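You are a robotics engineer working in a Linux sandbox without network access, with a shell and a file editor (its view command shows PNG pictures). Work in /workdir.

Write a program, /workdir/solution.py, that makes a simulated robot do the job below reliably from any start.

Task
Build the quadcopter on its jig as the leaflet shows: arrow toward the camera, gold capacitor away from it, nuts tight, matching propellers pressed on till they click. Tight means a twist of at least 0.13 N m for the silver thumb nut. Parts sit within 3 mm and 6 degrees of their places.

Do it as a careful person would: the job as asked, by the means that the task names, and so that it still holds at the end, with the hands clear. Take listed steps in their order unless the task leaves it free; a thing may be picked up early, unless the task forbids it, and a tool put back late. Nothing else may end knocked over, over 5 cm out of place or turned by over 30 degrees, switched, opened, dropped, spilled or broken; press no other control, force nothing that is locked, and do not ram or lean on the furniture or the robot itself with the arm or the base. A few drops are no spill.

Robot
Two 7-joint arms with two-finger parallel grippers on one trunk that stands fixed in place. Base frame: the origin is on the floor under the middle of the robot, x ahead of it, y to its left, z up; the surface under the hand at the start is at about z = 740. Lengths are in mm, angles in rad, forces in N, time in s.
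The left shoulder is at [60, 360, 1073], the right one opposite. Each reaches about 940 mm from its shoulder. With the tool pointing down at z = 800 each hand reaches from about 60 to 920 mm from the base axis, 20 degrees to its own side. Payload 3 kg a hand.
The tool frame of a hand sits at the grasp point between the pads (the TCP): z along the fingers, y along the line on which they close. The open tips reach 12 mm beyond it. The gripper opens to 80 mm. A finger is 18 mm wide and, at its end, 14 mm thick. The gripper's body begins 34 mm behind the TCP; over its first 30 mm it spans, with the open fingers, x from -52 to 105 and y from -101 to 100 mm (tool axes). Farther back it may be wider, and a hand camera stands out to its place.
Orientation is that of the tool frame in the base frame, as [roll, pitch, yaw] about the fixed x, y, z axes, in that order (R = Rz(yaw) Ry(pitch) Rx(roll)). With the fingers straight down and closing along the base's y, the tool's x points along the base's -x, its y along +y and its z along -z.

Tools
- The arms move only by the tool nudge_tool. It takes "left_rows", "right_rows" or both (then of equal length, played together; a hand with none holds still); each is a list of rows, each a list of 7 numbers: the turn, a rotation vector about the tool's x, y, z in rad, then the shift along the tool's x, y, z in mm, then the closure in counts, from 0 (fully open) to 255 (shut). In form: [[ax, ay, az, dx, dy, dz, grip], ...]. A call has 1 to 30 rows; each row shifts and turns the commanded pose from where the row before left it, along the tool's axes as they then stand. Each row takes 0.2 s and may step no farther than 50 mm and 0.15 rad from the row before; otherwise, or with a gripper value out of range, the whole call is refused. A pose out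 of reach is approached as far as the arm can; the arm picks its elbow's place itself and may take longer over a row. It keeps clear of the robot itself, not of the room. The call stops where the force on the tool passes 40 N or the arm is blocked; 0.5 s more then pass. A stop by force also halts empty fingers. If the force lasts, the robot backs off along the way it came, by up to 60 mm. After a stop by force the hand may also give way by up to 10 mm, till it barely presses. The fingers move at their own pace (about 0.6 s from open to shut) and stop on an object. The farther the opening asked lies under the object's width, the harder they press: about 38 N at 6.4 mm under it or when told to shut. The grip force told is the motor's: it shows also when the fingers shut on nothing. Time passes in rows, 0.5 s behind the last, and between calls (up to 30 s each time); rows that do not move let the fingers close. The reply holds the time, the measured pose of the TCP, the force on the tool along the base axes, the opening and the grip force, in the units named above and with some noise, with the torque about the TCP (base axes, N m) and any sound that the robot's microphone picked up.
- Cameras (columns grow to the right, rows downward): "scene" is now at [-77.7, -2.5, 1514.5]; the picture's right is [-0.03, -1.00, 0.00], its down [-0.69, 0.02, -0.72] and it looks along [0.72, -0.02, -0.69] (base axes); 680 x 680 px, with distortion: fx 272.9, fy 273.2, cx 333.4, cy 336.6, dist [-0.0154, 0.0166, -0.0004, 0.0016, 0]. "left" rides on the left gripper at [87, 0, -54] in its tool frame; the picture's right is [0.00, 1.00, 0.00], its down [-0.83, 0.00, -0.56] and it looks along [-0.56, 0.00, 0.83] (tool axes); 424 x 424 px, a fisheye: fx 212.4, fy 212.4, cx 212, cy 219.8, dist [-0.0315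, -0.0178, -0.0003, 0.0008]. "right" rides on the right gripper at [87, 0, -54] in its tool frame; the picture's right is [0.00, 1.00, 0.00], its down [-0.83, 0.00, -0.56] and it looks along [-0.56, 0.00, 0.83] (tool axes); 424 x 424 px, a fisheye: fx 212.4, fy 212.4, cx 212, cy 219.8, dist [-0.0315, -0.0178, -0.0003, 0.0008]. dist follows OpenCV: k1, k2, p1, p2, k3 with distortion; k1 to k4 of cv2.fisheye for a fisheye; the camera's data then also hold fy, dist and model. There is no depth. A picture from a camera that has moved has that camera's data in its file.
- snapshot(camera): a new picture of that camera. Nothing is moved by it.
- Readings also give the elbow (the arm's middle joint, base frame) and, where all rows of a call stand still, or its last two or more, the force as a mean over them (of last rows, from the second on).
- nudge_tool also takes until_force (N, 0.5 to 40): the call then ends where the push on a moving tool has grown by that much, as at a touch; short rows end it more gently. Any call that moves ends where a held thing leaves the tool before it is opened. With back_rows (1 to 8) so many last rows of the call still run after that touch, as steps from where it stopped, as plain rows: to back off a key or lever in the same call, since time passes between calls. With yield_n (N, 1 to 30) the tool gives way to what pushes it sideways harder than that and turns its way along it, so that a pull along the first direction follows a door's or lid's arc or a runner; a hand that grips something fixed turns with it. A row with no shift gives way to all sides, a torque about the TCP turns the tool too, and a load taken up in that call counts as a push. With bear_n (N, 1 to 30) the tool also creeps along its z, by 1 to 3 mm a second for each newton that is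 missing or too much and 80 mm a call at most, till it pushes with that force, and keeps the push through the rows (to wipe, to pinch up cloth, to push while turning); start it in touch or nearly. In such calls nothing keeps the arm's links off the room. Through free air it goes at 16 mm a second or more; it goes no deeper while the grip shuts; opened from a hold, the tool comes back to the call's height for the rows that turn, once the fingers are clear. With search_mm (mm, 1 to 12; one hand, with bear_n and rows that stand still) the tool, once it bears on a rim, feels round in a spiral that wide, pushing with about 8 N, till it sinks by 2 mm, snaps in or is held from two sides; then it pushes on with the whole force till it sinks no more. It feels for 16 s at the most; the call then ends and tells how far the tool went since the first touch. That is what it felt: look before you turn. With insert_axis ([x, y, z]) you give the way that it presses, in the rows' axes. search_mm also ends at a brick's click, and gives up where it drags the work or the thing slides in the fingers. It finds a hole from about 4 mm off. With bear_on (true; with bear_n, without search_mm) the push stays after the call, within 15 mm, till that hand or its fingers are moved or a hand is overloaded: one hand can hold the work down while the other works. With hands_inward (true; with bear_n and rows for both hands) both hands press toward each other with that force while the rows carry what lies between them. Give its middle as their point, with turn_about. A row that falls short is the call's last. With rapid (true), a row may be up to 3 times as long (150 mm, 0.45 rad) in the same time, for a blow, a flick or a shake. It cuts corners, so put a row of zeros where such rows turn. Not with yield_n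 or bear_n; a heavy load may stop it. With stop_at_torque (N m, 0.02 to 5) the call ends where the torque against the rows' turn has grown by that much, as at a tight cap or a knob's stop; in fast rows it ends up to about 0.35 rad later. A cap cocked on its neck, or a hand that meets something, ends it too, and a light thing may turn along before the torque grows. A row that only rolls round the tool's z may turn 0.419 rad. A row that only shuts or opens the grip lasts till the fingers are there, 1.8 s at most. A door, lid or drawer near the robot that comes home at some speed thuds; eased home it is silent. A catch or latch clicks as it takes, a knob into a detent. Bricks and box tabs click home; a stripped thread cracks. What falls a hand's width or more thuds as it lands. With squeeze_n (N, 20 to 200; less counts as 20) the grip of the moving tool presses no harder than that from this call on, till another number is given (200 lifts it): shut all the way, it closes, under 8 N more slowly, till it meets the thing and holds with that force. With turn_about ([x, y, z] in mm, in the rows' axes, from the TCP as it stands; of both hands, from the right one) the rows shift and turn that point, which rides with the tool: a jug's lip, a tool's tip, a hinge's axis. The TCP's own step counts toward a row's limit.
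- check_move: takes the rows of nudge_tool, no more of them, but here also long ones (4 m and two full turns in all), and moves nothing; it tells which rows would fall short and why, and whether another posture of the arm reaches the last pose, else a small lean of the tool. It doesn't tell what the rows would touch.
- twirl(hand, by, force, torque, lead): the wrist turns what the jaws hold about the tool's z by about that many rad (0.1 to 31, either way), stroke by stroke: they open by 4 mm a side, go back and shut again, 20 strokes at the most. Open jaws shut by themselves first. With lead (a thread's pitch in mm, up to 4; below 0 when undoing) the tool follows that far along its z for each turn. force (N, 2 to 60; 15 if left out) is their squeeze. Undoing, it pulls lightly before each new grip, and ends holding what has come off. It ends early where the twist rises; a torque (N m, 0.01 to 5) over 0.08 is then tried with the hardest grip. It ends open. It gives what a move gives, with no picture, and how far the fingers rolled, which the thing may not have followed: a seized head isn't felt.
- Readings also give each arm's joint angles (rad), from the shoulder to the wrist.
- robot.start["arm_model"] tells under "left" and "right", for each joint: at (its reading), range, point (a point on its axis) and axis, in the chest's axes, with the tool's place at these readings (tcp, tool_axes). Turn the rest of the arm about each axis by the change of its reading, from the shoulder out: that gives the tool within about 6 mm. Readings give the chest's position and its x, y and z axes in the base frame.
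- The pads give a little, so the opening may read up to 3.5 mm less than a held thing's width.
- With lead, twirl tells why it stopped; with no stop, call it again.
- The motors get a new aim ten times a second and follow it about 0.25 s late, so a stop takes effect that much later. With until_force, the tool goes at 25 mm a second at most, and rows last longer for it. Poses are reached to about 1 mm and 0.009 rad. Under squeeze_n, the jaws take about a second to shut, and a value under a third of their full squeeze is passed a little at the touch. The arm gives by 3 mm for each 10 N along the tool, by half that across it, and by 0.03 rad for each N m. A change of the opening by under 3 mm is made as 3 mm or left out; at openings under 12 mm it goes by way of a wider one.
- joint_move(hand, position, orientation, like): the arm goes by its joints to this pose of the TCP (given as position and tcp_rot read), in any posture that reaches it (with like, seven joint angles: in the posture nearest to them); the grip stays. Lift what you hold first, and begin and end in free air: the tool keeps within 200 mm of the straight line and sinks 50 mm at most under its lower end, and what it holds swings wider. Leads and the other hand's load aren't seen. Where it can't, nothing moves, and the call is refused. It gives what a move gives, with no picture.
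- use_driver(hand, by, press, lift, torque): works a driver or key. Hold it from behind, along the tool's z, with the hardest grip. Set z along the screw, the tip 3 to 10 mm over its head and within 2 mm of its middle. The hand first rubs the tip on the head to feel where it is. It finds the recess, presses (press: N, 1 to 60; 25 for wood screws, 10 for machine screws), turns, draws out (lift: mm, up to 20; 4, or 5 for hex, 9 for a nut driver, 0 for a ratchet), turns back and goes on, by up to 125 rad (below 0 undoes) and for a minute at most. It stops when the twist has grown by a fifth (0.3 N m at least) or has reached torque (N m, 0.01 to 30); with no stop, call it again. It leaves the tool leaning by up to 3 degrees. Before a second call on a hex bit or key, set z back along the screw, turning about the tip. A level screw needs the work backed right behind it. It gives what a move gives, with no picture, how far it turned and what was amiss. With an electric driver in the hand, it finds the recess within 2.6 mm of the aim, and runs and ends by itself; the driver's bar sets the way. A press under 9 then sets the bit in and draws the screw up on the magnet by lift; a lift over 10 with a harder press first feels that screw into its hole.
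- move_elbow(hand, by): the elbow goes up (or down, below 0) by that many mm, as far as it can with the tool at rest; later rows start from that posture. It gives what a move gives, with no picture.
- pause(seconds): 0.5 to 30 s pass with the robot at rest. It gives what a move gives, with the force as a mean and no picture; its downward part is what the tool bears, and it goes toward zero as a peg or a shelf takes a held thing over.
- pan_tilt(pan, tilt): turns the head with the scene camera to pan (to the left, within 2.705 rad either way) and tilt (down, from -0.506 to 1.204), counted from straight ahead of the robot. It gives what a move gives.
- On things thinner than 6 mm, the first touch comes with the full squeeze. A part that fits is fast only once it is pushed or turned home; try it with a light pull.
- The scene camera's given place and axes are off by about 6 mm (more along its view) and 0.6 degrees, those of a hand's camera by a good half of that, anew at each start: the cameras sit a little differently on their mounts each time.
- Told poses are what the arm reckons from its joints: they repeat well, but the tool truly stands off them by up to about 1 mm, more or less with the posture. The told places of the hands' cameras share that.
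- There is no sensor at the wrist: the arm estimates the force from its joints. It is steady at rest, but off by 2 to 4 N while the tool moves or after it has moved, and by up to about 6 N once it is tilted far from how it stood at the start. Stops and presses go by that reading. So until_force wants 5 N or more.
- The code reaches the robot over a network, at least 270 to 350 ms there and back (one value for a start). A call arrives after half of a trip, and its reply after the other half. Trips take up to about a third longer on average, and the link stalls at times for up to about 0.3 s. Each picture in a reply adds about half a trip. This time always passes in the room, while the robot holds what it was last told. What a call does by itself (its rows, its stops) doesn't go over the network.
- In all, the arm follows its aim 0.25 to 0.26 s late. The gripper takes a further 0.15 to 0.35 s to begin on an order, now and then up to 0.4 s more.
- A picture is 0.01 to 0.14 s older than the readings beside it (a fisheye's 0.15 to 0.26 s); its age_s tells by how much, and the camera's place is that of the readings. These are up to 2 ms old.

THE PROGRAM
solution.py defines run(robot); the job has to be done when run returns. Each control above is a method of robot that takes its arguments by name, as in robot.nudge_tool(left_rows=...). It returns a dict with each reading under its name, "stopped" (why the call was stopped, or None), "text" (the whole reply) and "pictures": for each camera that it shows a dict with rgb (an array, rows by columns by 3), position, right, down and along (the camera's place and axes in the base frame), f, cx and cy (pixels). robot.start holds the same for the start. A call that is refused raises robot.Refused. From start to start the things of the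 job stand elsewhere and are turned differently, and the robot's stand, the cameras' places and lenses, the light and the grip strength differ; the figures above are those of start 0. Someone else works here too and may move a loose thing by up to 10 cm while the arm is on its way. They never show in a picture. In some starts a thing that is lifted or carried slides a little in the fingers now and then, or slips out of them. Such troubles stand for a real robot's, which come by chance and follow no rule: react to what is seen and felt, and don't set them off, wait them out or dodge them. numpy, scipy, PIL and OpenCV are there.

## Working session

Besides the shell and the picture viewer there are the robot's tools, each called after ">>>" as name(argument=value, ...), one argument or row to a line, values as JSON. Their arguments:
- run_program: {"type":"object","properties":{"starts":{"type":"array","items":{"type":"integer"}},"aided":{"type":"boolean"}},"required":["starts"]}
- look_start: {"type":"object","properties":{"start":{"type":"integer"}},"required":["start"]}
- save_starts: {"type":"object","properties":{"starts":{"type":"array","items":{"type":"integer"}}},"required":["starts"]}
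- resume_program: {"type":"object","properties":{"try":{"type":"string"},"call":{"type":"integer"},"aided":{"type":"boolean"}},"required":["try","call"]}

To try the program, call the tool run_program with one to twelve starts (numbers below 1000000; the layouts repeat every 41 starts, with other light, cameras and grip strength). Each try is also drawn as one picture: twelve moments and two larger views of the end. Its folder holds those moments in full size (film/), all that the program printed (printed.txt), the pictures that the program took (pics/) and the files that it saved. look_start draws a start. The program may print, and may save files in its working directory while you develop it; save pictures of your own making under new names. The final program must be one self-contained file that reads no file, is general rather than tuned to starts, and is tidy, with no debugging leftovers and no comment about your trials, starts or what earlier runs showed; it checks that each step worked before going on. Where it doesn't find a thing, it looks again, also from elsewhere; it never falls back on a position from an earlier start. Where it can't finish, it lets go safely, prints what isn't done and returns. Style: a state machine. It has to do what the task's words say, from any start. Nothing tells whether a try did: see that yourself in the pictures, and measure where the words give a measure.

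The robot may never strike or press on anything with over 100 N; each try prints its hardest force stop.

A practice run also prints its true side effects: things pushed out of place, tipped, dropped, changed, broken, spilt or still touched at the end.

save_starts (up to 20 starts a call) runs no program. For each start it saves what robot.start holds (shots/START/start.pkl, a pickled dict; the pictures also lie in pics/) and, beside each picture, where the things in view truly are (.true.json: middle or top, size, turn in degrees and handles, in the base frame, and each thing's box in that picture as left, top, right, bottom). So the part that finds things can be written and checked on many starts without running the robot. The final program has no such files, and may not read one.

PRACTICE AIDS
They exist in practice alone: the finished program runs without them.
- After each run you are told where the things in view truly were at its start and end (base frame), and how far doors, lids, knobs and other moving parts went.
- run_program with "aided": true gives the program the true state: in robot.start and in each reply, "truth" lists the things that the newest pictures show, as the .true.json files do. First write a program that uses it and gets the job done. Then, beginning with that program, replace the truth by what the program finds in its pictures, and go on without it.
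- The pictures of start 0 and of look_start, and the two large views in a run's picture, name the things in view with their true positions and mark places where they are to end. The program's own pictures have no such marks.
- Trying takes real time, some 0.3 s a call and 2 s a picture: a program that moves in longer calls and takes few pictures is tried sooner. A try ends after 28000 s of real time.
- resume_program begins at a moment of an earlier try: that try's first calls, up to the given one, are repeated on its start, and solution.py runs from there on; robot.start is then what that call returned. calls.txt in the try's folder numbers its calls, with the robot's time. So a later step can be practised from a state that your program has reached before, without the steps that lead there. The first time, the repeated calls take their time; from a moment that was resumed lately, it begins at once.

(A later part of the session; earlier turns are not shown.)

```bash
cd /workdir; ls; ls runs src dev; wc -l src/*.py dev/hooks.py; cat src/a_geom.py src/b_models.py
```

```text
dev
pics
runs
shots
solution.py
src
start0
dev:
ba0.py
base.py
cam.py
e1.py
e2.py
e3.py
e4.py
e5.py
fit0.pkl
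fit0.py
fit1.py
fit2.pkl
fit2.py
he1L.npy
hf.pkl
hooks.py
lib.py
mk.sh
old
shapes0.py
shapes1.py
t_plan.py
t_spot.py

runs:
002_start1
004_start1
005_start1
006_start1
006_start5
006_start8
007_start1
007_start5
007_start8
008_start1
009_start1
010_start8

src:
a_geom.py
b_models.py
c_vision.py
d_hand.py
e_plan.py
f_job.py
  146 src/a_geom.py
  242 src/b_models.py
  344 src/c_vision.py
  128 src/d_hand.py
   98 src/e_plan.py
  339 src/f_job.py
   89 dev/hooks.py
 1386 total
import itertools
from dataclasses import dataclass
from functools import cached_property, lru_cache

import cv2
import numpy as np
from scipy.spatial import cKDTree
from scipy.spatial.transform import Rotation

# ---------------------------------------------------------------- poses (4 x 4 matrices, mm)


def pose(position=(0, 0, 0), rotation=None):
    matrix = np.eye(4)
    matrix[:3, 3] = position
    if rotation is not None:
        matrix[:3, :3] = rotation
    return matrix


def spin(vector):
    """A pure turn by a rotation vector."""
    return pose(rotation=Rotation.from_rotvec(vector).as_matrix())


def flat(x, y, z=0.0, yaw=0.0):
    """An upright pose."""
    return pose((x, y, z)) @ spin((0, 0, yaw))


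def step(vector):
    """A pose from three shifts and a rotation vector."""
    return pose(vector[:3]) @ spin(vector[3:])


def step_of(matrix):
    return np.append(matrix[:3, 3], Rotation.from_matrix(matrix[:3, :3]).as_rotvec())


def inv(matrix):
    back = matrix[:3, :3].T
    return pose(-back @ matrix[:3, 3], back)


def apply(matrix, points):
    return np.asarray(points, float) @ matrix[:3, :3].T + matrix[:3, 3]


def yaw_of(matrix):
    return float(np.arctan2(matrix[1, 0], matrix[0, 0]))


def wrap(angle, period=2 * np.pi):
    return (angle + period / 2) % period - period / 2


def raised(matrix, height):
    return pose((0, 0, height)) @ matrix


def length(vector):
    return np.linalg.norm(vector, axis=-1)


# ---------------------------------------------------------------- shapes


class Solid:
    """A convex prism or frustum: two rings of corners, joined by side faces, of one stuff."""

    def __init__(self, low, high, stuff, smooth=False):
        self.low, self.high = np.asarray(low, float), np.asarray(high, float)
        self.stuff, self.smooth = stuff, smooth
        self.corners = np.vstack([self.low, self.high])
        self.middle = self.corners.mean(0)
        self.radius = length(self.corners - self.middle).max()
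        along = np.roll(self.low + self.high, -1, 0) - self.low - self.high
        caps = [np.cross(ring - self.middle, np.roll(ring, -1, 0) - self.middle).sum(0)
                for ring in (self.low, self.high)]
        normals = np.vstack([np.cross(along, self.high - self.low), caps])
        anchors = np.vstack([self.low, self.low[:1], self.high[:1]])
        normals *= (np.sign(((anchors - self.middle) * normals).sum(1)) / length(normals))[:, None]
        self.normals, self.offsets = normals, (self.corners @ normals.T).max(0)

    def moved(self, matrix):
        return Solid(apply(matrix, self.low), apply(matrix, self.high), self.stuff, self.smooth)

    def entry(self, origin, rays):
        """How far each ray goes before it enters the solid (inf: it misses)."""
        far = np.full(len(rays), np.inf)
        toward = self.middle - origin
        near = np.flatnonzero(toward @ toward - (rays @ toward) ** 2 < self.radius ** 2)
        if len(near):
            slope = rays[near] @ self.normals.T
            reach = (self.offsets - self.normals @ origin) / np.where(slope == 0, 1e-12, slope)
            enter = np.where(slope < 0, reach, -np.inf).max(1)
            leave = np.where(slope >= 0, reach, np.inf).min(1)
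            far[near] = np.where((enter <= leave) & (enter > 0), enter, np.inf)
        return far

    def gap(self, points):
        """A lower bound of each point's distance from the solid (below 0: inside)."""
        return (points @ self.normals.T - self.offsets).max(1)

    def wires(self):
        """Points along its edges, at most 4 mm apart."""
        n = len(self.low)
        every = max(n // 8, 1)
        pairs = [(ring[i], ring[(i + every) % n]) for ring in (self.low, self.high) for i in range(0, n, every)]
        pairs += list(zip(self.low[::every], self.high[::every]))
        return np.vstack([np.linspace(a, b, int(length(b - a) / 4) + 1, endpoint=False) for a, b in pairs])

    def outlines(self, eye):
        """The edges that can show from eye, each as a chain of corner numbers."""
        n = len(self.low)
        ring = np.append(np.arange(n), 0)
        faces_eye = self.normals[:n] @ eye > self.offsets[:n]
        before = np.roll(faces_eye, 1)
        uprights = np.flatnonzero(faces_eye != before if self.smooth else faces_eye | before)
        return [ring, ring + n] + [np.array([i, i + n]) for i in uprights]


def prism(outline, z0, z1, stuff, smooth=False):
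    outline = np.asarray(outline, float)
    low, high = (np.column_stack([outline, np.full(len(outline), z)]) for z in (z0, z1))
    return Solid(low, high, stuff, smooth)


def box(x0, x1, y0, y1, z0, z1, stuff):
    return prism([(x0, y0), (x1, y0), (x1, y1), (x0, y1)], z0, z1, stuff)


def rod(x, y, radius, z0, z1, stuff, top_radius=None, sides=32):
    angles = np.arange(sides) * 2 * np.pi / sides
    rings = [np.column_stack([x + r * np.cos(angles), y + r * np.sin(angles), np.full(sides, z)])
             for r, z in ((radius, z0), (top_radius or radius, z1))]
    return Solid(*rings, stuff, smooth=True)


def rounded_square(half, corner, z0, z1, stuff):
    outline = [((half - corner) * np.sign(np.cos(q * np.pi / 2 + 0.7)) + corner * np.cos(angle),
                (half - corner) * np.sign(np.sin(q * np.pi / 2 + 0.7)) + corner * np.sin(angle))
               for q in range(4) for angle in (q + np.linspace(0, 1, 6)) * np.pi / 2]
    return prism(outline, z0, z1, stuff, smooth=True)


# ---------------------------------------------------------------- what the things look like

# Brightness and two hues (see tint), then the spread of the brightness and of the hues.
LOOKS = {
    "vague": (0, 0, 0, 1e3, 1e3),
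    "table": (-0.74, -0.051, -0.067, 0.3, 0.018),
    "wood": (-0.7, 0.065, 0.12, 0.35, 0.028),
    "paper": (-0.15, 0.004, 0.02, 0.25, 0.02),
    "grey": (-0.42, -0.004, -0.005, 0.27, 0.014),
    "black": (-1.36, 0.003, 0.003, 0.27, 0.03),
    "pad": (-1.12, -0.004, -0.005, 0.22, 0.02),
    "finger": (-0.04, -0.005, -0.005, 0.22, 0.018),
    "steel": (-0.3, 0, 0, 0.4, 0.02),
    "silver": (-0.23, 0.005, 0.012, 0.3, 0.022),
    "white": (-0.05, 0.004, 0.02, 0.27, 0.02),
    "gold": (-0.42, 0.088, 0.263, 0.3, 0.04),
    "amber": (-0.55, 0.158, 0.194, 0.3, 0.04),
    "green": (-0.62, -0.2, 0.17, 0.33, 0.05),
    "orange": (-0.5, 0.255, 0.228, 0.33, 0.05),
    "red": (-1.15, 0.43, 0.24, 0.35, 0.08),
    "blue": (-1.0, -0.06, -0.165, 0.3, 0.05),
    "board": (-0.91, -0.175, 0.04, 0.3, 0.05),
    "hole": (-1.8, 0.07, 0.08, 0.45, 0.1),
}

CORNERS = [(1, 1), (1, -1), (-1, -1), (-1, 1)]
BOLT, BOLT_TOP = 32.0, 71.5
PIN, PIN_TOP = 15.25, 50.0
FRAME_TOP = 22.0
MOTOR_OUT = 124.8
TRAY_TOP = 8.0


def jig_solids():
    """The jig with the frame on it. The origin is on the table; the frame's camera looks along -x."""
    solids = [box(-49.9, 49.9, -49.9, 49.9, 0, 18, "grey"),
              rounded_square(41.9, 8.4, 18, FRAME_TOP, "black"),
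              box(40, 73.3, -11.6, 11.6, 18, FRAME_TOP, "black"),
              box(51.9, 73.8, -8, 8, 20.1, 29.4, "gold"),
              box(-77.4, -40, -14.4, 14.4, 18, FRAME_TOP, "black"),
              box(-74, -53, -10, 10, 20, 40, "black"),
              box(-86, -74, -7, 7, 22, 37, "vague")]
    for side in (1, -1):
        solids += [box(-24, 24, 42.2 * side, 49 * side, 18, 24.3, "grey"),
                   box(-74.8, -52.1, 9.8 * side, 13.5 * side, FRAME_TOP, 41.5, "amber")]
    for sx, sy in CORNERS:
        outward = flat(0, 0, 0, np.arctan2(sy, sx))
        solids += [box(42.2 * sx, 49 * sx, 15.9 * sy, 26.1 * sy, 18, 24.3, "grey"),
                   box(50, 113.6, -11, 11, 0, 4.8, "grey").moved(outward),
                   box(112.6, 134.7, -10.9, 10.9, 0, 21.2, "grey").moved(outward),
                   rod(sx * BOLT, sy * BOLT, 2.56, FRAME_TOP, 60.4, "vague", sides=12),
                   rod(sx * BOLT, sy * BOLT, 2.69, 60.4, 71.2, "steel", sides=12),
                   rod(sx * PIN, sy * PIN, 1.36, FRAME_TOP, 36, "vague", sides=12),
                   rod(sx * PIN, sy * PIN, 1.36, 36, 49.8, "steel", sides=12)]
    return solids


def arm_solids(colour):
    """A motor arm. The origin is under the motor's shaft; the bar points along -x."""
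    return [box(-111.8, -10, -7.5, 7.5, 0, 5.95, "black"),
            box(-43, -26.8, -7.67, 7.67, -0.1, 6.8, colour),
            rod(0, 0, 13.4, 0, 18.8, "black"),
            rod(0, 0, 14.06, 18.8, 21.9, colour),
            rod(0, 0, 14.06, 21.9, 23.8, colour, top_radius=12.1),
            rod(0, 0, 10.5, 23.8, 23.85, "vague", sides=12),
            rod(0, 0, 1.94, 23.8, 32, "steel", sides=12),
            rod(BOLT * 2 ** 0.5 - MOTOR_OUT, 0, 2.43, 5.95, 5.97, "hole", sides=16),
            rod(PIN * 2 ** 0.5 - MOTOR_OUT, 0, 1.46, 5.95, 5.97, "hole", sides=16)]


def propeller_solids(colour, blade_pitch):
    edge = [(7, 3.85), (14, 6.42), (23, 8.22), (34, 8.86), (45, 7.45), (55, 5.3), (62.7, 1.73)]
    blade = prism(edge + [(x, -y) for x, y in edge[::-1]], -0.4, 0.4, colour, smooth=True)
    hub = [(0, 8.58), (14.06, 8.58), (17, 6.71), (19, 4.05), (19.94, 2)]
    return ([rod(0, 0, r0, z0, z1, colour, top_radius=r1) for (z0, r0), (z1, r1) in zip(hub, hub[1:])]
            + [blade.moved(flat(0, 0, 6.2, yaw) @ spin((blade_pitch, 0, 0))) for yaw in (0, np.pi)])


def grommets(height):
    return [solid for sx, sy in CORNERS for solid in (
        rod(sx * PIN, sy * PIN, 3.45, 0, height, "gold", sides=16),
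        rod(sx * PIN, sy * PIN, 1.62, height, height + 0.02, "hole", sides=12))]


def speed_controller_solids():
    """The gold capacitor lies toward +x."""
    capacitor = rod(0, 0, 3.86, -8.84, 8.84, "gold", sides=16)
    return [rounded_square(20.9, 3.4, 4.1, 5.9, "blue"),
            box(-9.94, 9.94, -20.95, 20.95, 5.9, 8.87, "white"),
            capacitor.moved(pose((25.2, 0, 5.3)) @ spin((np.pi / 2, 0, 0)))] + grommets(9.75)


def flight_controller_solids():
    """The arrow points toward -x."""
    return [rounded_square(19.4, 3.5, 3.7, 5.6, "board"),
            box(-7.07, 7.07, 12.9, 19.55, 5.6, 8.9, "white"),
            box(-7.07, 7.07, -19.55, -12.9, 5.6, 8.9, "white"),
            box(-5.7, 5.3, -3.17, 3.17, 5.6, 5.8, "white"),
            prism([(-5.7, -8.43), (-5.7, 8.43), (-17.2, 0)], 5.6, 5.8, "white"),
            box(8.05, 15.9, -3.93, 3.93, 5.6, 6.4, "black")] + grommets(9.5)


def plate_solids():
    return ([rounded_square(40.6, 7.7, 0, 3.5, "black"), rod(0, 0, 12.06, 3.5, 13.85, "white"),
             rod(0, 0, 12.06, 13.85, 15.1, "white", top_radius=11.06)]
            + [rod(sx * BOLT, sy * BOLT, 2.6, 3.5, 3.52, "vague", sides=16) for sx, sy in CORNERS])


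def sleeve_solids():
    return [rod(0, 0, 5.77, 0, 30.1, "red"), rod(0, 0, 2.53, 30.1, 30.12, "hole", sides=16)]


def nut_solids():
    return [rod(0, 0, 5.5, 0, 5, "vague"), rod(0, 0, 9.14, 5, 15, "vague"),
            rod(0, 0, 9.14, 15, 15.1, "silver"), rod(0, 0, 2.59, 15.1, 15.12, "hole", sides=16)]


@dataclass(frozen=True)
class Mark:
    """The patch of colour by which a kind of part is spotted."""
    stuff: str
    point: tuple
    area: float
    likeness: float = 0.55      # the least that the whole part has to show


@dataclass(eq=False)
class Kind:
    name: str
    solids: list
    mark: Mark
    period: float               # the turn after which it looks the same (0: it is round)
    home: float = 0             # how high over the table it is laid out
    width: float = 0            # between the fingers
    depths: tuple = ()          # how high over its foot the finger tips may end
    holds: tuple = (0,)         # where along its x it may be gripped
    headings: tuple = (0,)      # how the hand may be turned against it, in degrees
    lean: float = 22            # how far the hand may lean while it fits the part, in degrees

    @cached_property
    def frame(self):
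        """Points along all its edges."""
        return np.vstack([solid.wires() for solid in self.solids])

    def turns(self):
        """The turns that leave it as it is."""
        return np.arange(0, 2 * np.pi - 0.01, self.period or np.pi / 12)


def motor_arm(colour):
    return Kind(f"{colour} motor arm", arm_solids(colour), Mark(colour, (-35, 0, 6), 290), 2 * np.pi, home=22,
                width=15, depths=(-3, 0.8), holds=(-48, -54, -42), headings=(0, 180))


def propeller(colour, blade_pitch):
    return Kind(f"{colour} propeller", propeller_solids(colour, blade_pitch), Mark(colour, (0, 0, 9), 1600), np.pi,
                width=17.2, depths=(3,), headings=(0, 12, -12, 22, -22))


JIG = Kind("jig", jig_solids(), Mark("gold", (63, 0, 28), 400), 2 * np.pi)
ARMS = {colour: motor_arm(colour) for colour in ("green", "orange")}
PROPELLERS = {"green": propeller("green", -0.33), "orange": propeller("orange", 0.33)}
SPEED_CONTROLLER = Kind("speed controller", speed_controller_solids(), Mark("white", (0, 0, 9), 800, 0.52), 2 * np.pi,
                        home=18, width=41.8, depths=(1.5,), headings=(0, 180))
FLIGHT_CONTROLLER = Kind("flight controller", flight_controller_solids(), Mark("board", (0, 0, 6), 800, 0.45), 2 * np.pi,
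                         home=18, width=39, depths=(1.5,), holds=(0, -5, 5), headings=(0, 180))
SLEEVE = Kind("red sleeve", sleeve_solids(), Mark("red", (0, 0, 16), 280), 0,
              home=TRAY_TOP, width=11.5, depths=(14,))
PLATE = Kind("top plate", plate_solids(), Mark("white", (0, 0, 12), 520, 0.7), np.pi / 2,
             home=18, width=24.1, depths=(4.8,), headings=(0, 20, -20, 45))
NUT = Kind("thumb nut", nut_solids(), Mark("silver", (0, 0, 13), 300, 0.7), 0,
           home=TRAY_TOP, width=18.3, depths=(5.5,), lean=0)
KINDS = [*ARMS.values(), *PROPELLERS.values(), SPEED_CONTROLLER, FLIGHT_CONTROLLER, SLEEVE, PLATE, NUT]


@dataclass(eq=False)
class Thing:
    kind: Kind
    place: np.ndarray


@dataclass(eq=False)
class Step:
    """A part to fit: where its foot ends on the jig, and how far the posts that take it stand out there."""
    name: str
    kind: Kind
    seat: np.ndarray
    post: float
    base: "Step" = None         # the step whose part carries this one, where the jig doesn't
    part: Thing = None          # the part, once it sits there


def leaflet():
    """The steps of the leaflet, in its order."""
    arms, sleeves, nuts, propellers = [], [], [], []
    arm_top = FRAME_TOP + 6
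    for (sx, sy), corner in zip(CORNERS, ("far left", "far right", "near right", "near left")):
        colour = "green" if sx == sy else "orange"
        seat = flat(0, 0, FRAME_TOP, np.arctan2(sy, sx)) @ flat(MOTOR_OUT, 0)
        arms.append(Step(f"{corner} motor arm", ARMS[colour], seat, BOLT_TOP - FRAME_TOP))
        sleeves.append(Step(f"{corner} sleeve", SLEEVE, flat(sx * BOLT, sy * BOLT, arm_top), BOLT_TOP - arm_top))
        nuts.append(Step(f"{corner} nut", NUT, flat(sx * BOLT, sy * BOLT, arm_top + 33.5), BOLT_TOP - arm_top - 33.5))
        propellers.append(Step(f"{corner} propeller", PROPELLERS[colour], flat(0, 0, 24), 9, base=arms[-1]))
    boards = [Step(kind.name, kind, flat(0, 0, foot), PIN_TOP - foot)
              for kind, foot in ((SPEED_CONTROLLER, arm_top), (FLIGHT_CONTROLLER, arm_top + 9.6))]
    plate = Step(PLATE.name, PLATE, flat(0, 0, arm_top + 30), BOLT_TOP - arm_top - 30)
    return arms + boards + sleeves + [plate] + nuts + propellers


@lru_cache(maxsize=64)
def hand_solids(gap):
    """The hand as its own camera sees it, in the tool's frame."""
    solids = [box(-14.1, 14.1, -100, 100, -90, -33.55, "finger")]
    for side in (1, -1):
        def ring(half, inner, outer, z):
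            return [(x, side * (gap / 2 + y), z) for x, y in
                    ((0.2 - half, inner), (0.2 + half, inner), (0.2 + half, outer), (0.2 - half, outer))]

        solids += [Solid(ring(8.75, 0, 3, -4.7), ring(8.75, 0, 3, 10.65), "vague"),
                   Solid(ring(8.7, 3, 9.4, -4.65), ring(8.7, 3, 9.4, 10.6), "pad"),
                   Solid(ring(8.7, 9.4, 14.4, -5), ring(8.7, 9.4, 14.4, 10.7), "finger"),
                   Solid(ring(9.1, 8, 15.5, -5), ring(10.25, 18, 26.1, -22.75), "finger"),
                   Solid(ring(10.4, 11.6, 25.2, -34), ring(10.4, 11.6, 25.2, -22.75), "finger")]
    return solids


@lru_cache(maxsize=64)
def hand_hull(narrow, wide):
    """The room that the hand takes, in the tool's frame, with the fingers anywhere between two gaps."""
    lens = prism([(68, -60), (90, -44), (106, -64), (86, -84)], -16, 16, "black")
    solids = [box(-21, 21, -101, 101, -110, -33.5, "finger"), box(-53, 0, -28, 28, -100, -45, "black"),
              lens.moved(spin((np.pi / 2, 0, 0))), box(0, 90, -8, 8, -100, -62, "black"),
              rod(0, 0, 50, -260, -95, "finger", sides=12)]
    for side in (1, -1):
        inner, outer = side * narrow / 2, side * (wide / 2 + 15.5)
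        link = prism([(inner, -5), (outer, -5), (outer + 11 * side, -22), (outer + 11 * side, -34), (inner, -34)],
                     -10.5, 10.5, "finger")
        solids += [box(-9, 9, inner, outer, -6, 12, "pad"),
                   link.moved(pose(rotation=[[0, 0, 1], [1, 0, 0], [0, 1, 0]]))]
    return solids
```

```bash
cd /workdir; cat src/c_vision.py
```

```text
# ---------------------------------------------------------------- seeing

STUFFS = list(LOOKS)
UNKNOWN = len(STUFFS)
LOOK_TABLE = np.array([*LOOKS.values(), LOOKS["vague"]])
MOUNT = pose((86.6, 0, -53.4), Rotation.from_matrix([[0, -0.8268, -0.5625], [1, 0, 0], [0, -0.5625, 0.8268]])
             .as_matrix())


def tint(rgb):
    """Brightness and two hues of colours that are scaled to the gripper's white."""
    red, green, blue = np.moveaxis(np.maximum(rgb, 0), -1, 0)
    total = red + green + blue + 0.25
    return np.stack([np.log(total / 3.25), (red - green) / total, ((red + green) / 2 - blue) / total], -1)


def misfit(tints, stuff):
    """How unlike the stuffs (by number) these tints are, in squared spreads."""
    looks = LOOK_TABLE[stuff]
    return (((tints - looks[..., :3]) / looks[..., [3, 4, 4]]) ** 2).sum(-1)


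class View:
    """One picture of a hand's fisheye, with where the hand stood."""

    def __init__(self, picture, gap, mount, fixed=()):
        axes = np.array([picture[name] for name in ("right", "down", "along")], float).T
        self.tool = pose(picture["position"], Rotation.from_matrix(axes).as_matrix()) @ inv(MOUNT)
        self.camera = self.tool @ mount
        self.hand = (self.tool, hand_solids(round(gap, 1)))
        self.focal = np.array([picture["f"], picture["fy"]], float)
        self.centre = np.array([picture["cx"], picture["cy"]], float)
        self.bend = np.append(np.array(picture["dist"], float)[::-1], 1.0)
        rgb = np.asarray(picture["rgb"], np.float32)
        body = self.pixels(apply(self.tool, [(20, y, -46) for y in range(-30, 31, 2)])).round().astype(int)
        self.rgb = rgb / np.median(cv2.blur(rgb, (5, 5))[body[:, 1], body[:, 0]], axis=0)
        self.tints = tint(cv2.GaussianBlur(self.rgb, (0, 0), 0.8))
        self.matches = {}
        self.fixed = list(fixed)

    @cached_property
    def clear(self):
        """The pixels that show neither the hand nor the fixed things."""
        grid = np.stack(np.meshgrid(*(np.arange(0.5, size, 2) for size in self.rgb.shape[1::-1])), -1)
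        depth = self.cast(self.rays(grid).reshape(-1, 3), [self.hand] + self.fixed)[0].reshape(grid.shape[:2])
        hidden = cv2.resize((np.isfinite(depth) | ~self.inside(grid)).astype(np.uint8), self.rgb.shape[1::-1])
        return cv2.dilate(hidden, np.ones((5, 5))) == 0

    def pixels(self, points, camera=None):
        local = apply(inv(self.camera if camera is None else camera), points)
        off = length(local[..., :2]) + 1e-9
        angle = np.arctan2(off, local[..., 2])
        bent = angle * np.polyval(self.bend, np.minimum(angle, 1.5) ** 2)
        return self.centre + self.focal * local[..., :2] * (bent / off)[..., None]

    def rays(self, pixels):
        plane = (pixels - self.centre) / self.focal
        bent = length(plane) + 1e-9
        angle = bent
        for _ in range(8):
            angle = bent / np.polyval(self.bend, np.minimum(angle, 1.5) ** 2)
        local = np.concatenate([plane * (np.sin(angle) / bent)[..., None], np.cos(angle)[..., None]], -1)
        return local @ self.camera[:3, :3].T

    def point(self, pixels, height):
        """Where the pixels' rays reach that height."""
        eye, rays = self.camera[:3, 3], self.rays(np.asarray(pixels, float))
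        return eye + rays * ((height - eye[2]) / np.minimum(rays[..., 2], -0.05))[..., None]

    def inside(self, pixels, margin=0):
        size = np.array(self.rgb.shape[1::-1])
        return ((length((pixels - self.centre) / self.focal) < 1 - margin / self.focal[0])
                & (pixels > margin).all(-1) & (pixels < size - 1 - margin).all(-1))

    def colours(self, pixels):
        grid = np.asarray(pixels, np.float32).reshape(len(pixels), -1, 2)
        found = cv2.remap(self.rgb, grid[..., 0], grid[..., 1], cv2.INTER_CUBIC)
        return found.reshape(*pixels.shape[:-1], 3)

    def match(self, stuff):
        """How well each pixel fits a stuff, from 0 to 1."""
        if stuff not in self.matches:
            self.matches[stuff] = 1 / (1 + (misfit(self.tints, STUFFS.index(stuff)) / 9) ** 2)
        return self.matches[stuff]

    def cast(self, rays, scene):
        """Depth and stuff of what each ray meets first among the scene's (pose, solids)."""
        depth, stuff = np.full(len(rays), np.inf), np.full(len(rays), UNKNOWN)
        for place, solids in scene:
            eye, local = apply(inv(place), self.camera[:3, 3]), rays @ place[:3, :3]
            for solid in solids:
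                far = solid.entry(eye, local)
                nearer = far < depth
                depth[nearer], stuff[nearer] = far[nearer], STUFFS.index(solid.stuff)
        return depth, stuff


class Edges:
    """The visible edges of a shape in a view, and where the picture really shows them."""

    def __init__(self, view, place, solids, others, reach):
        self.view = view
        self._sample(place, solids)
        self._keep_visible(place, [(place, solids)] + others, reach)
        self.expected = len(self.points)
        self.weights = np.zeros(0)
        if self.expected:
            self._measure(reach)

    def _sample(self, place, solids):
        eye = apply(inv(place), self.view.camera[:3, 3])
        corners = np.vstack([solid.corners for solid in solids])
        pixels = self.view.pixels(apply(place, corners))
        first, starts, ends, shares = 0, [], [], []
        for solid in solids:
            for chain in solid.outlines(eye):
                chain = chain + first
                run = np.append(0, np.cumsum(length(np.diff(pixels[chain], axis=0)) + 1e-6))
                marks = np.arange(1.0, run[-1], 2.0)
                link = np.searchsorted(run, marks) - 1
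                share = (marks - run[link]) / (run[link + 1] - run[link])
                clear = solid.smooth | (np.minimum(marks - run[link], run[link + 1] - marks) > 1.5)
                starts.append(chain[link][clear])
                ends.append(chain[link + 1][clear])
                shares.append(share[clear])
            first += len(solid.corners)
        self.starts, self.ends, self.shares = (np.concatenate(part) for part in (starts, ends, shares))
        along = corners[self.ends] - corners[self.starts]
        self.points = corners[self.starts] + self.shares[:, None] * along
        self.pixels = self.view.pixels(apply(place, self.points))
        way = self.view.pixels(apply(place, self.points + 0.01 * along)) - self.pixels
        self.normals = way[:, ::-1] * (1, -1) / (length(way)[:, None] + 1e-12)
        self.sides = np.zeros((len(way), 2), int)

    def _keep(self, mask):
        for name in ("starts", "ends", "shares", "points", "pixels", "normals", "sides"):
            setattr(self, name, getattr(self, name)[mask])

    def _keep_visible(self, place, scene, reach):
        self._keep(self.view.inside(self.pixels, reach + 4))
        beside = np.array([-2.2, -0.4, 0, 0.4, 2.2])[:, None, None]
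        rays = self.view.rays(self.pixels + beside * self.normals).reshape(-1, 3)
        depth, stuff = (found.reshape(5, -1) for found in self.view.cast(rays, scene))
        in_front = depth[2] > length(apply(place, self.points) - self.view.camera[:3, 3]) - 0.4
        self.sides = stuff[[1, 3]].T
        self._keep(in_front & (stuff[0] == stuff[1]) & (stuff[3] == stuff[4]) & (stuff[1] != stuff[3])
                   & (stuff != STUFFS.index("vague")).all(0))

    def _measure(self, reach):
        across = np.arange(-reach - 3, reach + 3.1, 0.5)
        line = self.pixels[:, None] + across[:, None] * self.normals[:, None]
        way = self.normals[:, None, ::-1] * (1, -1)
        profile = sum(self.view.colours(line + shift * way) for shift in (-1, 0, 1)) / 3
        before, after = profile[:, :-8], profile[:, 8:]
        change = after - before
        slope = ((profile[:, 5:-3] - profile[:, 3:-5] + 0.5 * (profile[:, 6:-2] - profile[:, 2:-6]))
                 * change).sum(-1) / (length(change) + 1e-6)
        tints = tint(before), tint(after)
        cost, swapped = (sum(np.minimum(misfit(tints[i], self.sides[:, [order[i]]]), 30) for i in (0, 1))
                         for order in ((0, 1), (1, 0)))
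        peak = (slope >= np.roll(slope, 1, 1)) & (slope > np.roll(slope, -1, 1)) & (slope > 0.04)
        peak[:, [0, 1, -2, -1]] = False
        score = ((peak & (cost < 16) & (cost < swapped - 1)) * np.sqrt(np.abs(slope))
                 * np.exp(-cost / 16 - (across[4:-4] / reach) ** 2 / 2))
        rows, best = np.arange(len(score)), np.clip(score.argmax(1), 2, score.shape[1] - 3)
        low, top, high = (slope[rows, best + shift] for shift in (-1, 0, 1))
        offset = across[4:-4][best] + 0.25 * (low - high) / np.minimum(low - 2 * top + high, -1e-6)
        found = score[rows, best] > 0
        self.pixels = self.pixels + offset[:, None] * self.normals
        self.weights = np.minimum(top / 0.25, 1.0)[found]
        self._keep(found)

    def errors(self, place, camera=None):
        """How far, in pixels, the shape's edges lie from the measured ones."""
        return ((self.view.pixels(apply(place, self.points), camera) - self.pixels) * self.normals).sum(1)


def solve(errors, edges, values, spreads, reach):
    """Robust least squares of the edges' errors; the values are drawn toward zero within their spreads."""
    weights = np.concatenate([edge.weights for edge in edges])
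    tolerance = max(reach / 2.5, 0.8)
    now = errors(values)
    slopes = np.column_stack([(errors(values + delta) - now) / 1e-3 for delta in np.diag(spreads * 1e-3)])
    change = np.zeros(len(values))
    for _ in range(8):
        trust = weights / (1 + ((now + slopes @ change) / tolerance) ** 2) ** 2
        normal = slopes.T @ (trust[:, None] * slopes) + np.eye(len(values))
        change = -np.linalg.solve(normal, slopes.T @ (trust * now) + values / spreads)
    agreed = (np.abs(now + slopes @ change) < 1).sum() / max(sum(edge.expected for edge in edges), 20)
    return values + spreads * change, agreed


def refine(views, place, solids, others, spreads, reaches=(6, 4, 2.5, 2)):
    """The pose near place at which the shape's edges fit the views, and the share of them that do."""
    values, spreads = np.zeros(6), np.array(spreads, float)
    for reach in reaches:
        edges = [Edges(view, place @ step(values), solids, [view.hand] + others, reach) for view in views]
        values, agreed = solve(lambda now: np.concatenate([edge.errors(place @ step(now)) for edge in edges]),
                               edges, values, spreads, reach)
    return place @ step(values), agreed


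def likeness(view, kind, place, slack=0.0):
    """How well the view shows the kind within slack mm of place, from 0 to 1 (None: it is out of sight),
    and the pose that fits best."""
    outline = view.pixels(apply(place, np.vstack([solid.corners for solid in kind.solids])))
    size = np.array(view.clear.shape[::-1])
    if view.inside(outline).mean() < 0.5:
        return None, place
    stride = int(np.ceil(np.sqrt(np.prod(np.ptp(outline, axis=0)) / 2000)))
    low, high = np.maximum(outline.min(0) - 5 * stride, 0), np.minimum(outline.max(0) + 5 * stride, size)
    grid = np.stack(np.meshgrid(*(np.arange(int(a), int(b), stride) for a, b in zip(low, high))), -1)
    stuff = view.cast(view.rays(grid).reshape(-1, 3), [(place, kind.solids)])[1].reshape(grid.shape[:2])
    body, clear = stuff != UNKNOWN, view.clear[grid[..., 1], grid[..., 0]]
    near, far = (cv2.dilate(body.astype(np.uint8), np.ones((width, width))) > 0 for width in (3, 7))
    if (body & clear).sum() <= 0.55 * body.sum() or not (far & ~near & clear).any():
        return None, place
    mark = apply(place, kind.mark.point)
    span = np.linspace(-1, 1, 11 if slack else 1) * slack * view.focal[0] / length(mark - view.camera[:3, 3])
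    shifts = np.unique(np.round(list(itertools.product(span, span))).astype(int), axis=0)

    def mean(match, mask):
        pixels = grid[mask & clear][::1 + mask.sum() // 250]
        pixels = np.clip(pixels + shifts[:, None], 0, size - 1)
        return match[pixels[..., 1], pixels[..., 0]].mean(1)

    shown = [number for number in np.unique(stuff[body & clear]) if STUFFS[number] != "vague"]
    if not shown:
        return None, place
    score = np.average([mean(view.match(STUFFS[number]), stuff == number) for number in shown], axis=0,
                       weights=[(stuff == number).sum() ** 0.7 for number in shown])
    score *= np.sqrt(mean(np.maximum(view.match("wood"), view.match("table")), far & ~near))
    moved = view.point(view.pixels(mark) + shifts[score.argmax()], mark[2]) - mark
    return score.max(), pose(moved) @ place


def patches(view, stuff):
    """The middle and the area, in pixels, of each patch of a stuff."""
    mask = ((view.match(stuff) > 0.5) & view.clear).astype(np.uint8)
    _, _, stats, middles = cv2.connectedComponentsWithStats(mask)
    return zip(middles[1:], stats[1:, cv2.CC_STAT_AREA])


def spot(view, kind, table, wanted):
    """The (likeness, pose) of what may be of this kind, at the places that wanted lets through."""
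    found, mark = [], np.array(kind.mark.point)
    for middle, area in patches(view, kind.mark.stuff):
        point = view.point(middle, table + kind.home + mark[2])
        scale = view.focal[0] / length(point - view.camera[:3, 3])
        if not (0.2 < area / scale ** 2 / kind.mark.area < 2.2 and wanted(point)):
            continue
        around = tuple(slice(max(int(at - 35 * scale), 0), int(at + 35 * scale)) for at in middle[::-1])
        wood, bare = ((view.match(stuff)[around] > 0.5).sum() for stuff in ("wood", "table"))
        foot = max(kind.home, TRAY_TOP) if wood > (0.6 if kind.home else 2) * bare else 0
        best = 0, pose(view.point(middle, table + foot + mark[2]) - mark)
        turns = np.arange(0, kind.period or 0.1, np.pi / 12)
        for slack, yaws in ((12, turns), (5, np.radians([-8, -4, 0, 4, 8])), (2, np.radians([-2, 0, 2]))):
            tries = [likeness(view, kind, best[1] @ flat(*mark, yaw) @ pose(-mark), slack)
                     for yaw in (yaws if kind.period else [0])]
            best = max([best] + [one for one in tries if one[0] is not None], key=lambda one: one[0])
            if best[0] < 0.3:
                break
        found.append(best)
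    return sorted(found, key=lambda one: -one[0])


def crossing(views, points):
    """The point nearest to the views' rays through these points."""
    eyes = np.array([view.camera[:3, 3] for view in views])
    rays = (points - eyes) / length(points - eyes)[:, None]
    across = np.eye(3) - rays[:, :, None] * rays[:, None]
    return np.linalg.solve(across.sum(0), (across @ eyes[..., None]).sum(0))[:, 0]


def calibrate(views, jig):
    """How the camera sits on the hand, and where the jig stands, from views of the jig and the fingers."""
    seen = []
    for view in views:
        rough = likeness(view, JIG, jig, slack=14)[1]
        place, agreed = refine([view], rough, JIG.solids, [], [6, 6, 6, 0.03, 0.03, 0.05], (9, 6, 4, 2.5))
        if agreed > 0.45:
            seen.append(Edges(view, place, JIG.solids, [view.hand], 2))
    if len(seen) < 4:
        return None
    values = np.zeros(10 + 3 * len(seen))
    spreads = np.array([4] * 3 + [0.01] * 3 + [10, 10, 1, 0.1] + [0.3] * 3 * len(seen))
    fingers = []

    def errors(now):
        mount, place = MOUNT @ step(now[:6]), jig @ flat(*now[6:10])
        return np.concatenate(
            [edge.errors(place, pose(shift) @ edge.view.tool @ mount)
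             for edge, shift in zip(seen, now[10:].reshape(-1, 3))]
            + [edge.errors(np.eye(4), mount) for edge in fingers])

    for reach in (40, 15, 5, 5, 3, 2):
        values, agreed = solve(errors, seen + fingers, values, spreads, reach)
        for view in views:
            view.camera = view.tool @ MOUNT @ step(values[:6])
        if reach <= 5:
            fingers = [Edges(edge.view, *edge.view.hand, [], reach) for edge in seen[:3]]
    return (MOUNT @ step(values[:6]), jig @ flat(*values[6:10])) if agreed > 0.5 else None


class Ground:
    """A map of the table's plane: where it is bare, where wood lies and where the leaflet stands."""

    CELL = 5.0

    def __init__(self, height):
        cells = np.meshgrid(np.arange(450, 1200, self.CELL), np.arange(-700, 700, self.CELL), [height], indexing="ij")
        self.points = np.stack(cells, -1)[:, :, 0]
        self.shares = {stuff: np.zeros(self.points.shape[:2]) for stuff in ("table", "wood", "paper")}
        self.range = np.full(self.points.shape[:2], 520.0)

    def add(self, view):
        """Take over the cells that this view shows about as closely as any before."""
        pixels, far = view.pixels(self.points), length(self.points - view.camera[:3, 3])
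        columns, rows = np.moveaxis(np.clip(pixels.round().astype(int), 0, len(view.clear) - 1), -1, 0)
        better = view.inside(pixels) & view.clear[rows, columns] & (far < self.range + 30)
        self.range[better] = far[better]
        for stuff, share in self.shares.items():
            share[better] = view.match(stuff)[rows, columns][better]

    def _areas(self, stuff, gaps, least):
        mask = cv2.morphologyEx((self.shares[stuff] > 0.5).astype(np.uint8), cv2.MORPH_CLOSE, np.ones((gaps, gaps)))
        return cv2.morphologyEx(mask, cv2.MORPH_OPEN, np.ones((least, least))) > 0

    def bare(self, points, margin):
        room = cv2.distanceTransform(self._areas("table", 3, 3).astype(np.uint8), cv2.DIST_L2, 3) * self.CELL
        cells = np.round((points - self.points[0, 0])[:, :2] / self.CELL).astype(int)
        return room[tuple(np.clip(cells, 0, np.array(room.shape) - 1).T)].min() > margin

    def wood(self):
        """Points on top of the tray and the rack's board."""
        return self.points[self._areas("wood", 3, 3)] + (0, 0, TRAY_TOP + 2)

    def leaflet(self, behind):
        """Points on the face of the leaflet, which leans back."""
        paper = self._areas("paper", 5, 9) & (self.points[..., 0] > behind)
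        foot = self.points[paper & (paper.cumsum(0) == 1)]
        return (foot[:, None] + np.arange(0, 300, 8)[:, None] * (0.25, 0, 1)).reshape(-1, 3)
```

```bash
cd /workdir; cat src/d_hand.py src/e_plan.py
```

```text
# ---------------------------------------------------------------- moving

ARM_LENGTH, WRIST_BACK, WRIST_OUT = 719.0, 207.0, 88.0
TWIST_RANGE = np.radians([-203, 105])
PLAY = np.array([0.55] * 3 + [0.005] * 3)       # how far the tool may rest from its commanded pose
SHUT, OPEN = 0.0, 80.0


def tool_pose(position, heading, lean=0.0):
    """Fingers down and the camera looking along heading; lean swings the finger tips that way."""
    return flat(*position, heading) @ spin((0, np.pi - lean, 0))


def looking_at(target, heading, lean, distance):
    """The tool's pose from which its camera has the target in view, clear of the fingers."""
    sight = np.array([-np.sin(0.42), 0, np.cos(0.42)])
    return tool_pose(target, heading, lean) @ pose(-distance * sight - MOUNT[:3, 3])


def heading_of(tool):
    return float(np.arctan2(-tool[0, 1], tool[1, 1]))


class Hand:
    """One arm with its gripper and camera."""

    def __init__(self, robot, side):
        self.robot, self.side = robot, side
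        self.sign = 1 if side == "left" else -1
        self.shoulder = np.add(robot.start["chest position"], robot.start["arm_model"][side]["point"][0])
        self.mount = MOUNT
        self.opening = OPEN
        self.aim = np.eye(4)
        self._read(robot.start)
        self.aim = self.tool

    def _read(self, reply):
        turn = Rotation.from_euler("xyz", reply[f"{self.side}_tcp_rot"]).as_matrix()
        self.tool = pose(reply[f"{self.side}_position"], turn)
        self.gap = reply[f"{self.side}_finger_gap"]
        self.force = np.array(reply[f"{self.side}_force"])
        self.aim = self.tool @ step(np.clip(step_of(inv(self.tool) @ self.aim), -PLAY, PLAY))
        return reply

    def twist(self, tool):
        """The last joint's angle with the tool at this pose."""
        x, y, _ = apply(inv(tool), self.shoulder)
        middle = TWIST_RANGE.mean()
        return wrap(np.arctan2(self.sign * y, x) - middle) + middle

    def spare_reach(self, tool):
        """How many mm the arm could still stretch at this pose (below 0: it doesn't get there)."""
        if not TWIST_RANGE[0] < self.twist(tool) < TWIST_RANGE[1]:
            return -np.inf
        x, y, z = apply(inv(tool), self.shoulder)
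        return ARM_LENGTH - np.hypot(np.hypot(x, y) - WRIST_OUT, z + WRIST_BACK)

    def _parts(self, tool):
        """A pose as position, heading and tilt, with the heading counted the way the wrist can turn."""
        x, y, _ = tool[:3, 3] - self.shoulder
        about = np.arctan2(y, x) + self.sign * self.twist(tool)
        heading = about + wrap(heading_of(tool) - about)
        return np.concatenate([tool[:3, 3], [heading], step_of(inv(tool_pose((0, 0, 0), heading)) @ tool)[3:]])

    def _play(self, poses, **options):
        """Send the rows that lead through these poses."""
        grip = round(255 * (1 - self.opening / OPEN))
        for first in range(0, len(poses), 30):
            chain = [self.aim] + poses[first:first + 30]
            rows = [[*map(float, np.roll(step_of(inv(a) @ b), 3)), grip] for a, b in zip(chain, chain[1:])]
            self.aim = chain[-1]
            reply = self._read(self.robot.nudge_tool(**{f"{self.side}_rows": rows}, **options))
            if reply["stopped"]:
                break
        return reply

    def move(self, *goals, pace=40.0, **options):
        """Go straight from goal to goal, at most pace mm a row."""
        poses, start = [], self._parts(self.aim)
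        for goal in goals:
            end = self._parts(goal)
            turn = abs(end[3] - start[3]) + length(end[4:] - start[4:])
            rows = int(max(length(end[:3] - start[:3]) / pace, turn / 0.125)) + 1
            poses += [tool_pose(part[:3], part[3]) @ spin(part[4:]) for part in np.linspace(start, end, rows + 1)[1:]]
            start = end
        return self._play(poses, **options)

    def stay(self, rows=1, **options):
        return self._play([self.aim] * rows, **options)

    def off(self, goal):
        """How far the tool is from a pose, in units of its play."""
        return np.abs(step_of(inv(self.tool) @ goal) / PLAY).max()

    def settle(self, goal):
        """Take up what is left of the way to the goal; tells whether the tool is there."""
        for _ in range(3):
            if self.off(goal) < 1.15:
                break
            self.move(goal)
        return self.off(goal) < 3

    def travel(self, goal, height):
        """Go up to that height, across on the robot's side of the work, and down to the goal."""
        def over(tool, radius=np.inf):
            out = tool[:2, 3] - self.shoulder[:2]
            spot = self.shoulder[:2] + out * min(1, radius / length(out))
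            return pose((*spot, max(height, tool[2, 3])), tool[:3, :3])

        way = [over(self.aim), over(goal), goal]
        if abs(self._parts(goal)[3] - self._parts(self.aim)[3]) > 0.3 or length((goal - self.aim)[:2, 3]) > 120:
            way[1:1] = [over(self.aim, 730), over(goal, 730)]
        return not self.move(*way)["stopped"] and self.settle(goal)

    def set_fingers(self, opening):
        self.opening = opening
        return self.stay(2)

    def twirl(self, **options):
        reply = self._read(self.robot.twirl(hand=self.side, **options))
        self.opening = self.gap
        return reply

    def look(self, fixed=()):
        picture = self.robot.snapshot(camera=self.side)["pictures"][self.side]
        return View(picture, self.gap, self.mount, fixed)


# ---------------------------------------------------------------- choosing a grip

FINGER_ROOM = 13.0      # how much wider than a part the fingers open
LEANS = (0, 4, -4, 8, -8, 12, -12, 16, -16, 21, -21, 26, -26, 31, -31, 36, -36, 40, -40)


@dataclass(eq=False)
class Grip:
    """A way to hold a kind of part: the tool's pose in the part's frame."""
    tool: np.ndarray
    lean: float
    depth: float
    cost: float


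@dataclass(eq=False)
class Move:
    """A hand takes a part by a grip and sets it down elsewhere; the turns choose among its like sides."""
    hand: Hand
    grip: Grip
    pick_turn: float
    put_turn: float
    cost: float
    rest: np.ndarray = None     # where on the table it is set down, if not on its seat


@lru_cache(maxsize=None)
def grips(kind):
    found = []
    for depth, hold, heading, lean in itertools.product(kind.depths, kind.holds, kind.headings, LEANS):
        angle = np.radians(lean)
        tips = (hold, 0, depth + 9 * abs(np.sin(angle)) + 4 * np.cos(angle))
        cost = (abs(lean) / 6 + (lean / 20) ** 2 + abs(wrap(heading, 180)) / 15
                + 0.7 * kind.depths.index(depth) + 0.5 * kind.holds.index(hold))
        found.append(Grip(tool_pose(tips, np.radians(heading), angle) @ pose((0, 0, -8)), abs(lean), depth, cost))
    return sorted(found, key=lambda grip: grip.cost)


def clearance(tool, gaps, points, table):
    """The least distance of the hand from the points, and of all but its finger tips from the table."""
    local, least = apply(inv(tool), points), 30.0
    for solid in hand_hull(*gaps):
        near = local[length(local - solid.middle) < solid.radius + least]
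        least = min(least, solid.gap(near).min(initial=least))
        if solid.stuff != "pad":
            least = min(least, apply(tool, solid.corners)[:, 2].min() - table)
    return least


def stances(hand, grip, kind, place, points, table):
    """The (cost, turn) of the best way to have a part at this place in this grip (inf: there is none)."""
    if place[2, 3] + grip.depth < table + 0.3:
        return np.inf, 0
    options = []
    for turn in kind.turns():
        tool = place @ flat(0, 0, 0, turn) @ grip.tool
        spare, twist = hand.spare_reach(tool), hand.twist(tool)
        if spare > 2.5 and hand.sign * tool[1, 3] > -280:
            cramped = max(0, twist - TWIST_RANGE[1] + 0.4, TWIST_RANGE[0] + 0.3 - twist)
            options.append((30 / spare + 0.35 * abs(twist) + 3 * cramped, turn, tool))
    best = np.inf, 0
    for cost, turn, tool in sorted(options, key=lambda option: option[0]):
        if cost < best[0]:
            room = clearance(tool, (kind.width, kind.width + FINGER_ROOM), points, table)
            if room > 0.8:
                best = min(best, (cost + max(0, 4 / room - 0.5), turn))
    return best


def plan(hands, kind, source, target, points, table, rests):
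    """The next move of a part from source to target: straight there, or to one of the rests on the table."""
    def rate(place, choices):
        near = points[(length(points[:, :2] - place[:2, 3]) < 270) & (points[:, 2] > place[2, 3] - 12)]
        rated = {choice: stances(*choice, kind, place, near, table) for choice in choices}
        return {choice: stance for choice, stance in rated.items() if stance[0] < np.inf}

    def link(picks, puts, rest=None):
        moves = [Move(hand, grip, picks[hand, grip][1], turn, grip.cost + picks[hand, grip][0] + cost, rest)
                 for (hand, grip), (cost, turn) in puts.items() if (hand, grip) in picks]
        return min(moves, key=lambda move: move.cost, default=None)

    def cheapest(rated):
        shallow = [(hand, grip) for hand, grip in rated if grip.depth > 0]
        return sorted(shallow, key=lambda choice: choice[1].cost + rated[choice][0])[:6]

    choices = list(itertools.product(hands, grips(kind)))
    picks = rate(source, choices)
    puts = rate(target, [(hand, grip) for hand, grip in choices if grip.lean <= kind.lean])
    best = link(picks, puts)
    for extra, rest in rests if best is None or best.cost > 9 else []:
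        first = link(picks, rate(rest, cheapest(picks)), rest)
        second = link(rate(rest, cheapest(puts)), puts)
        if first and second:
            first.cost += second.cost + extra
            best = first if best is None or first.cost < best.cost else best
    return best
```

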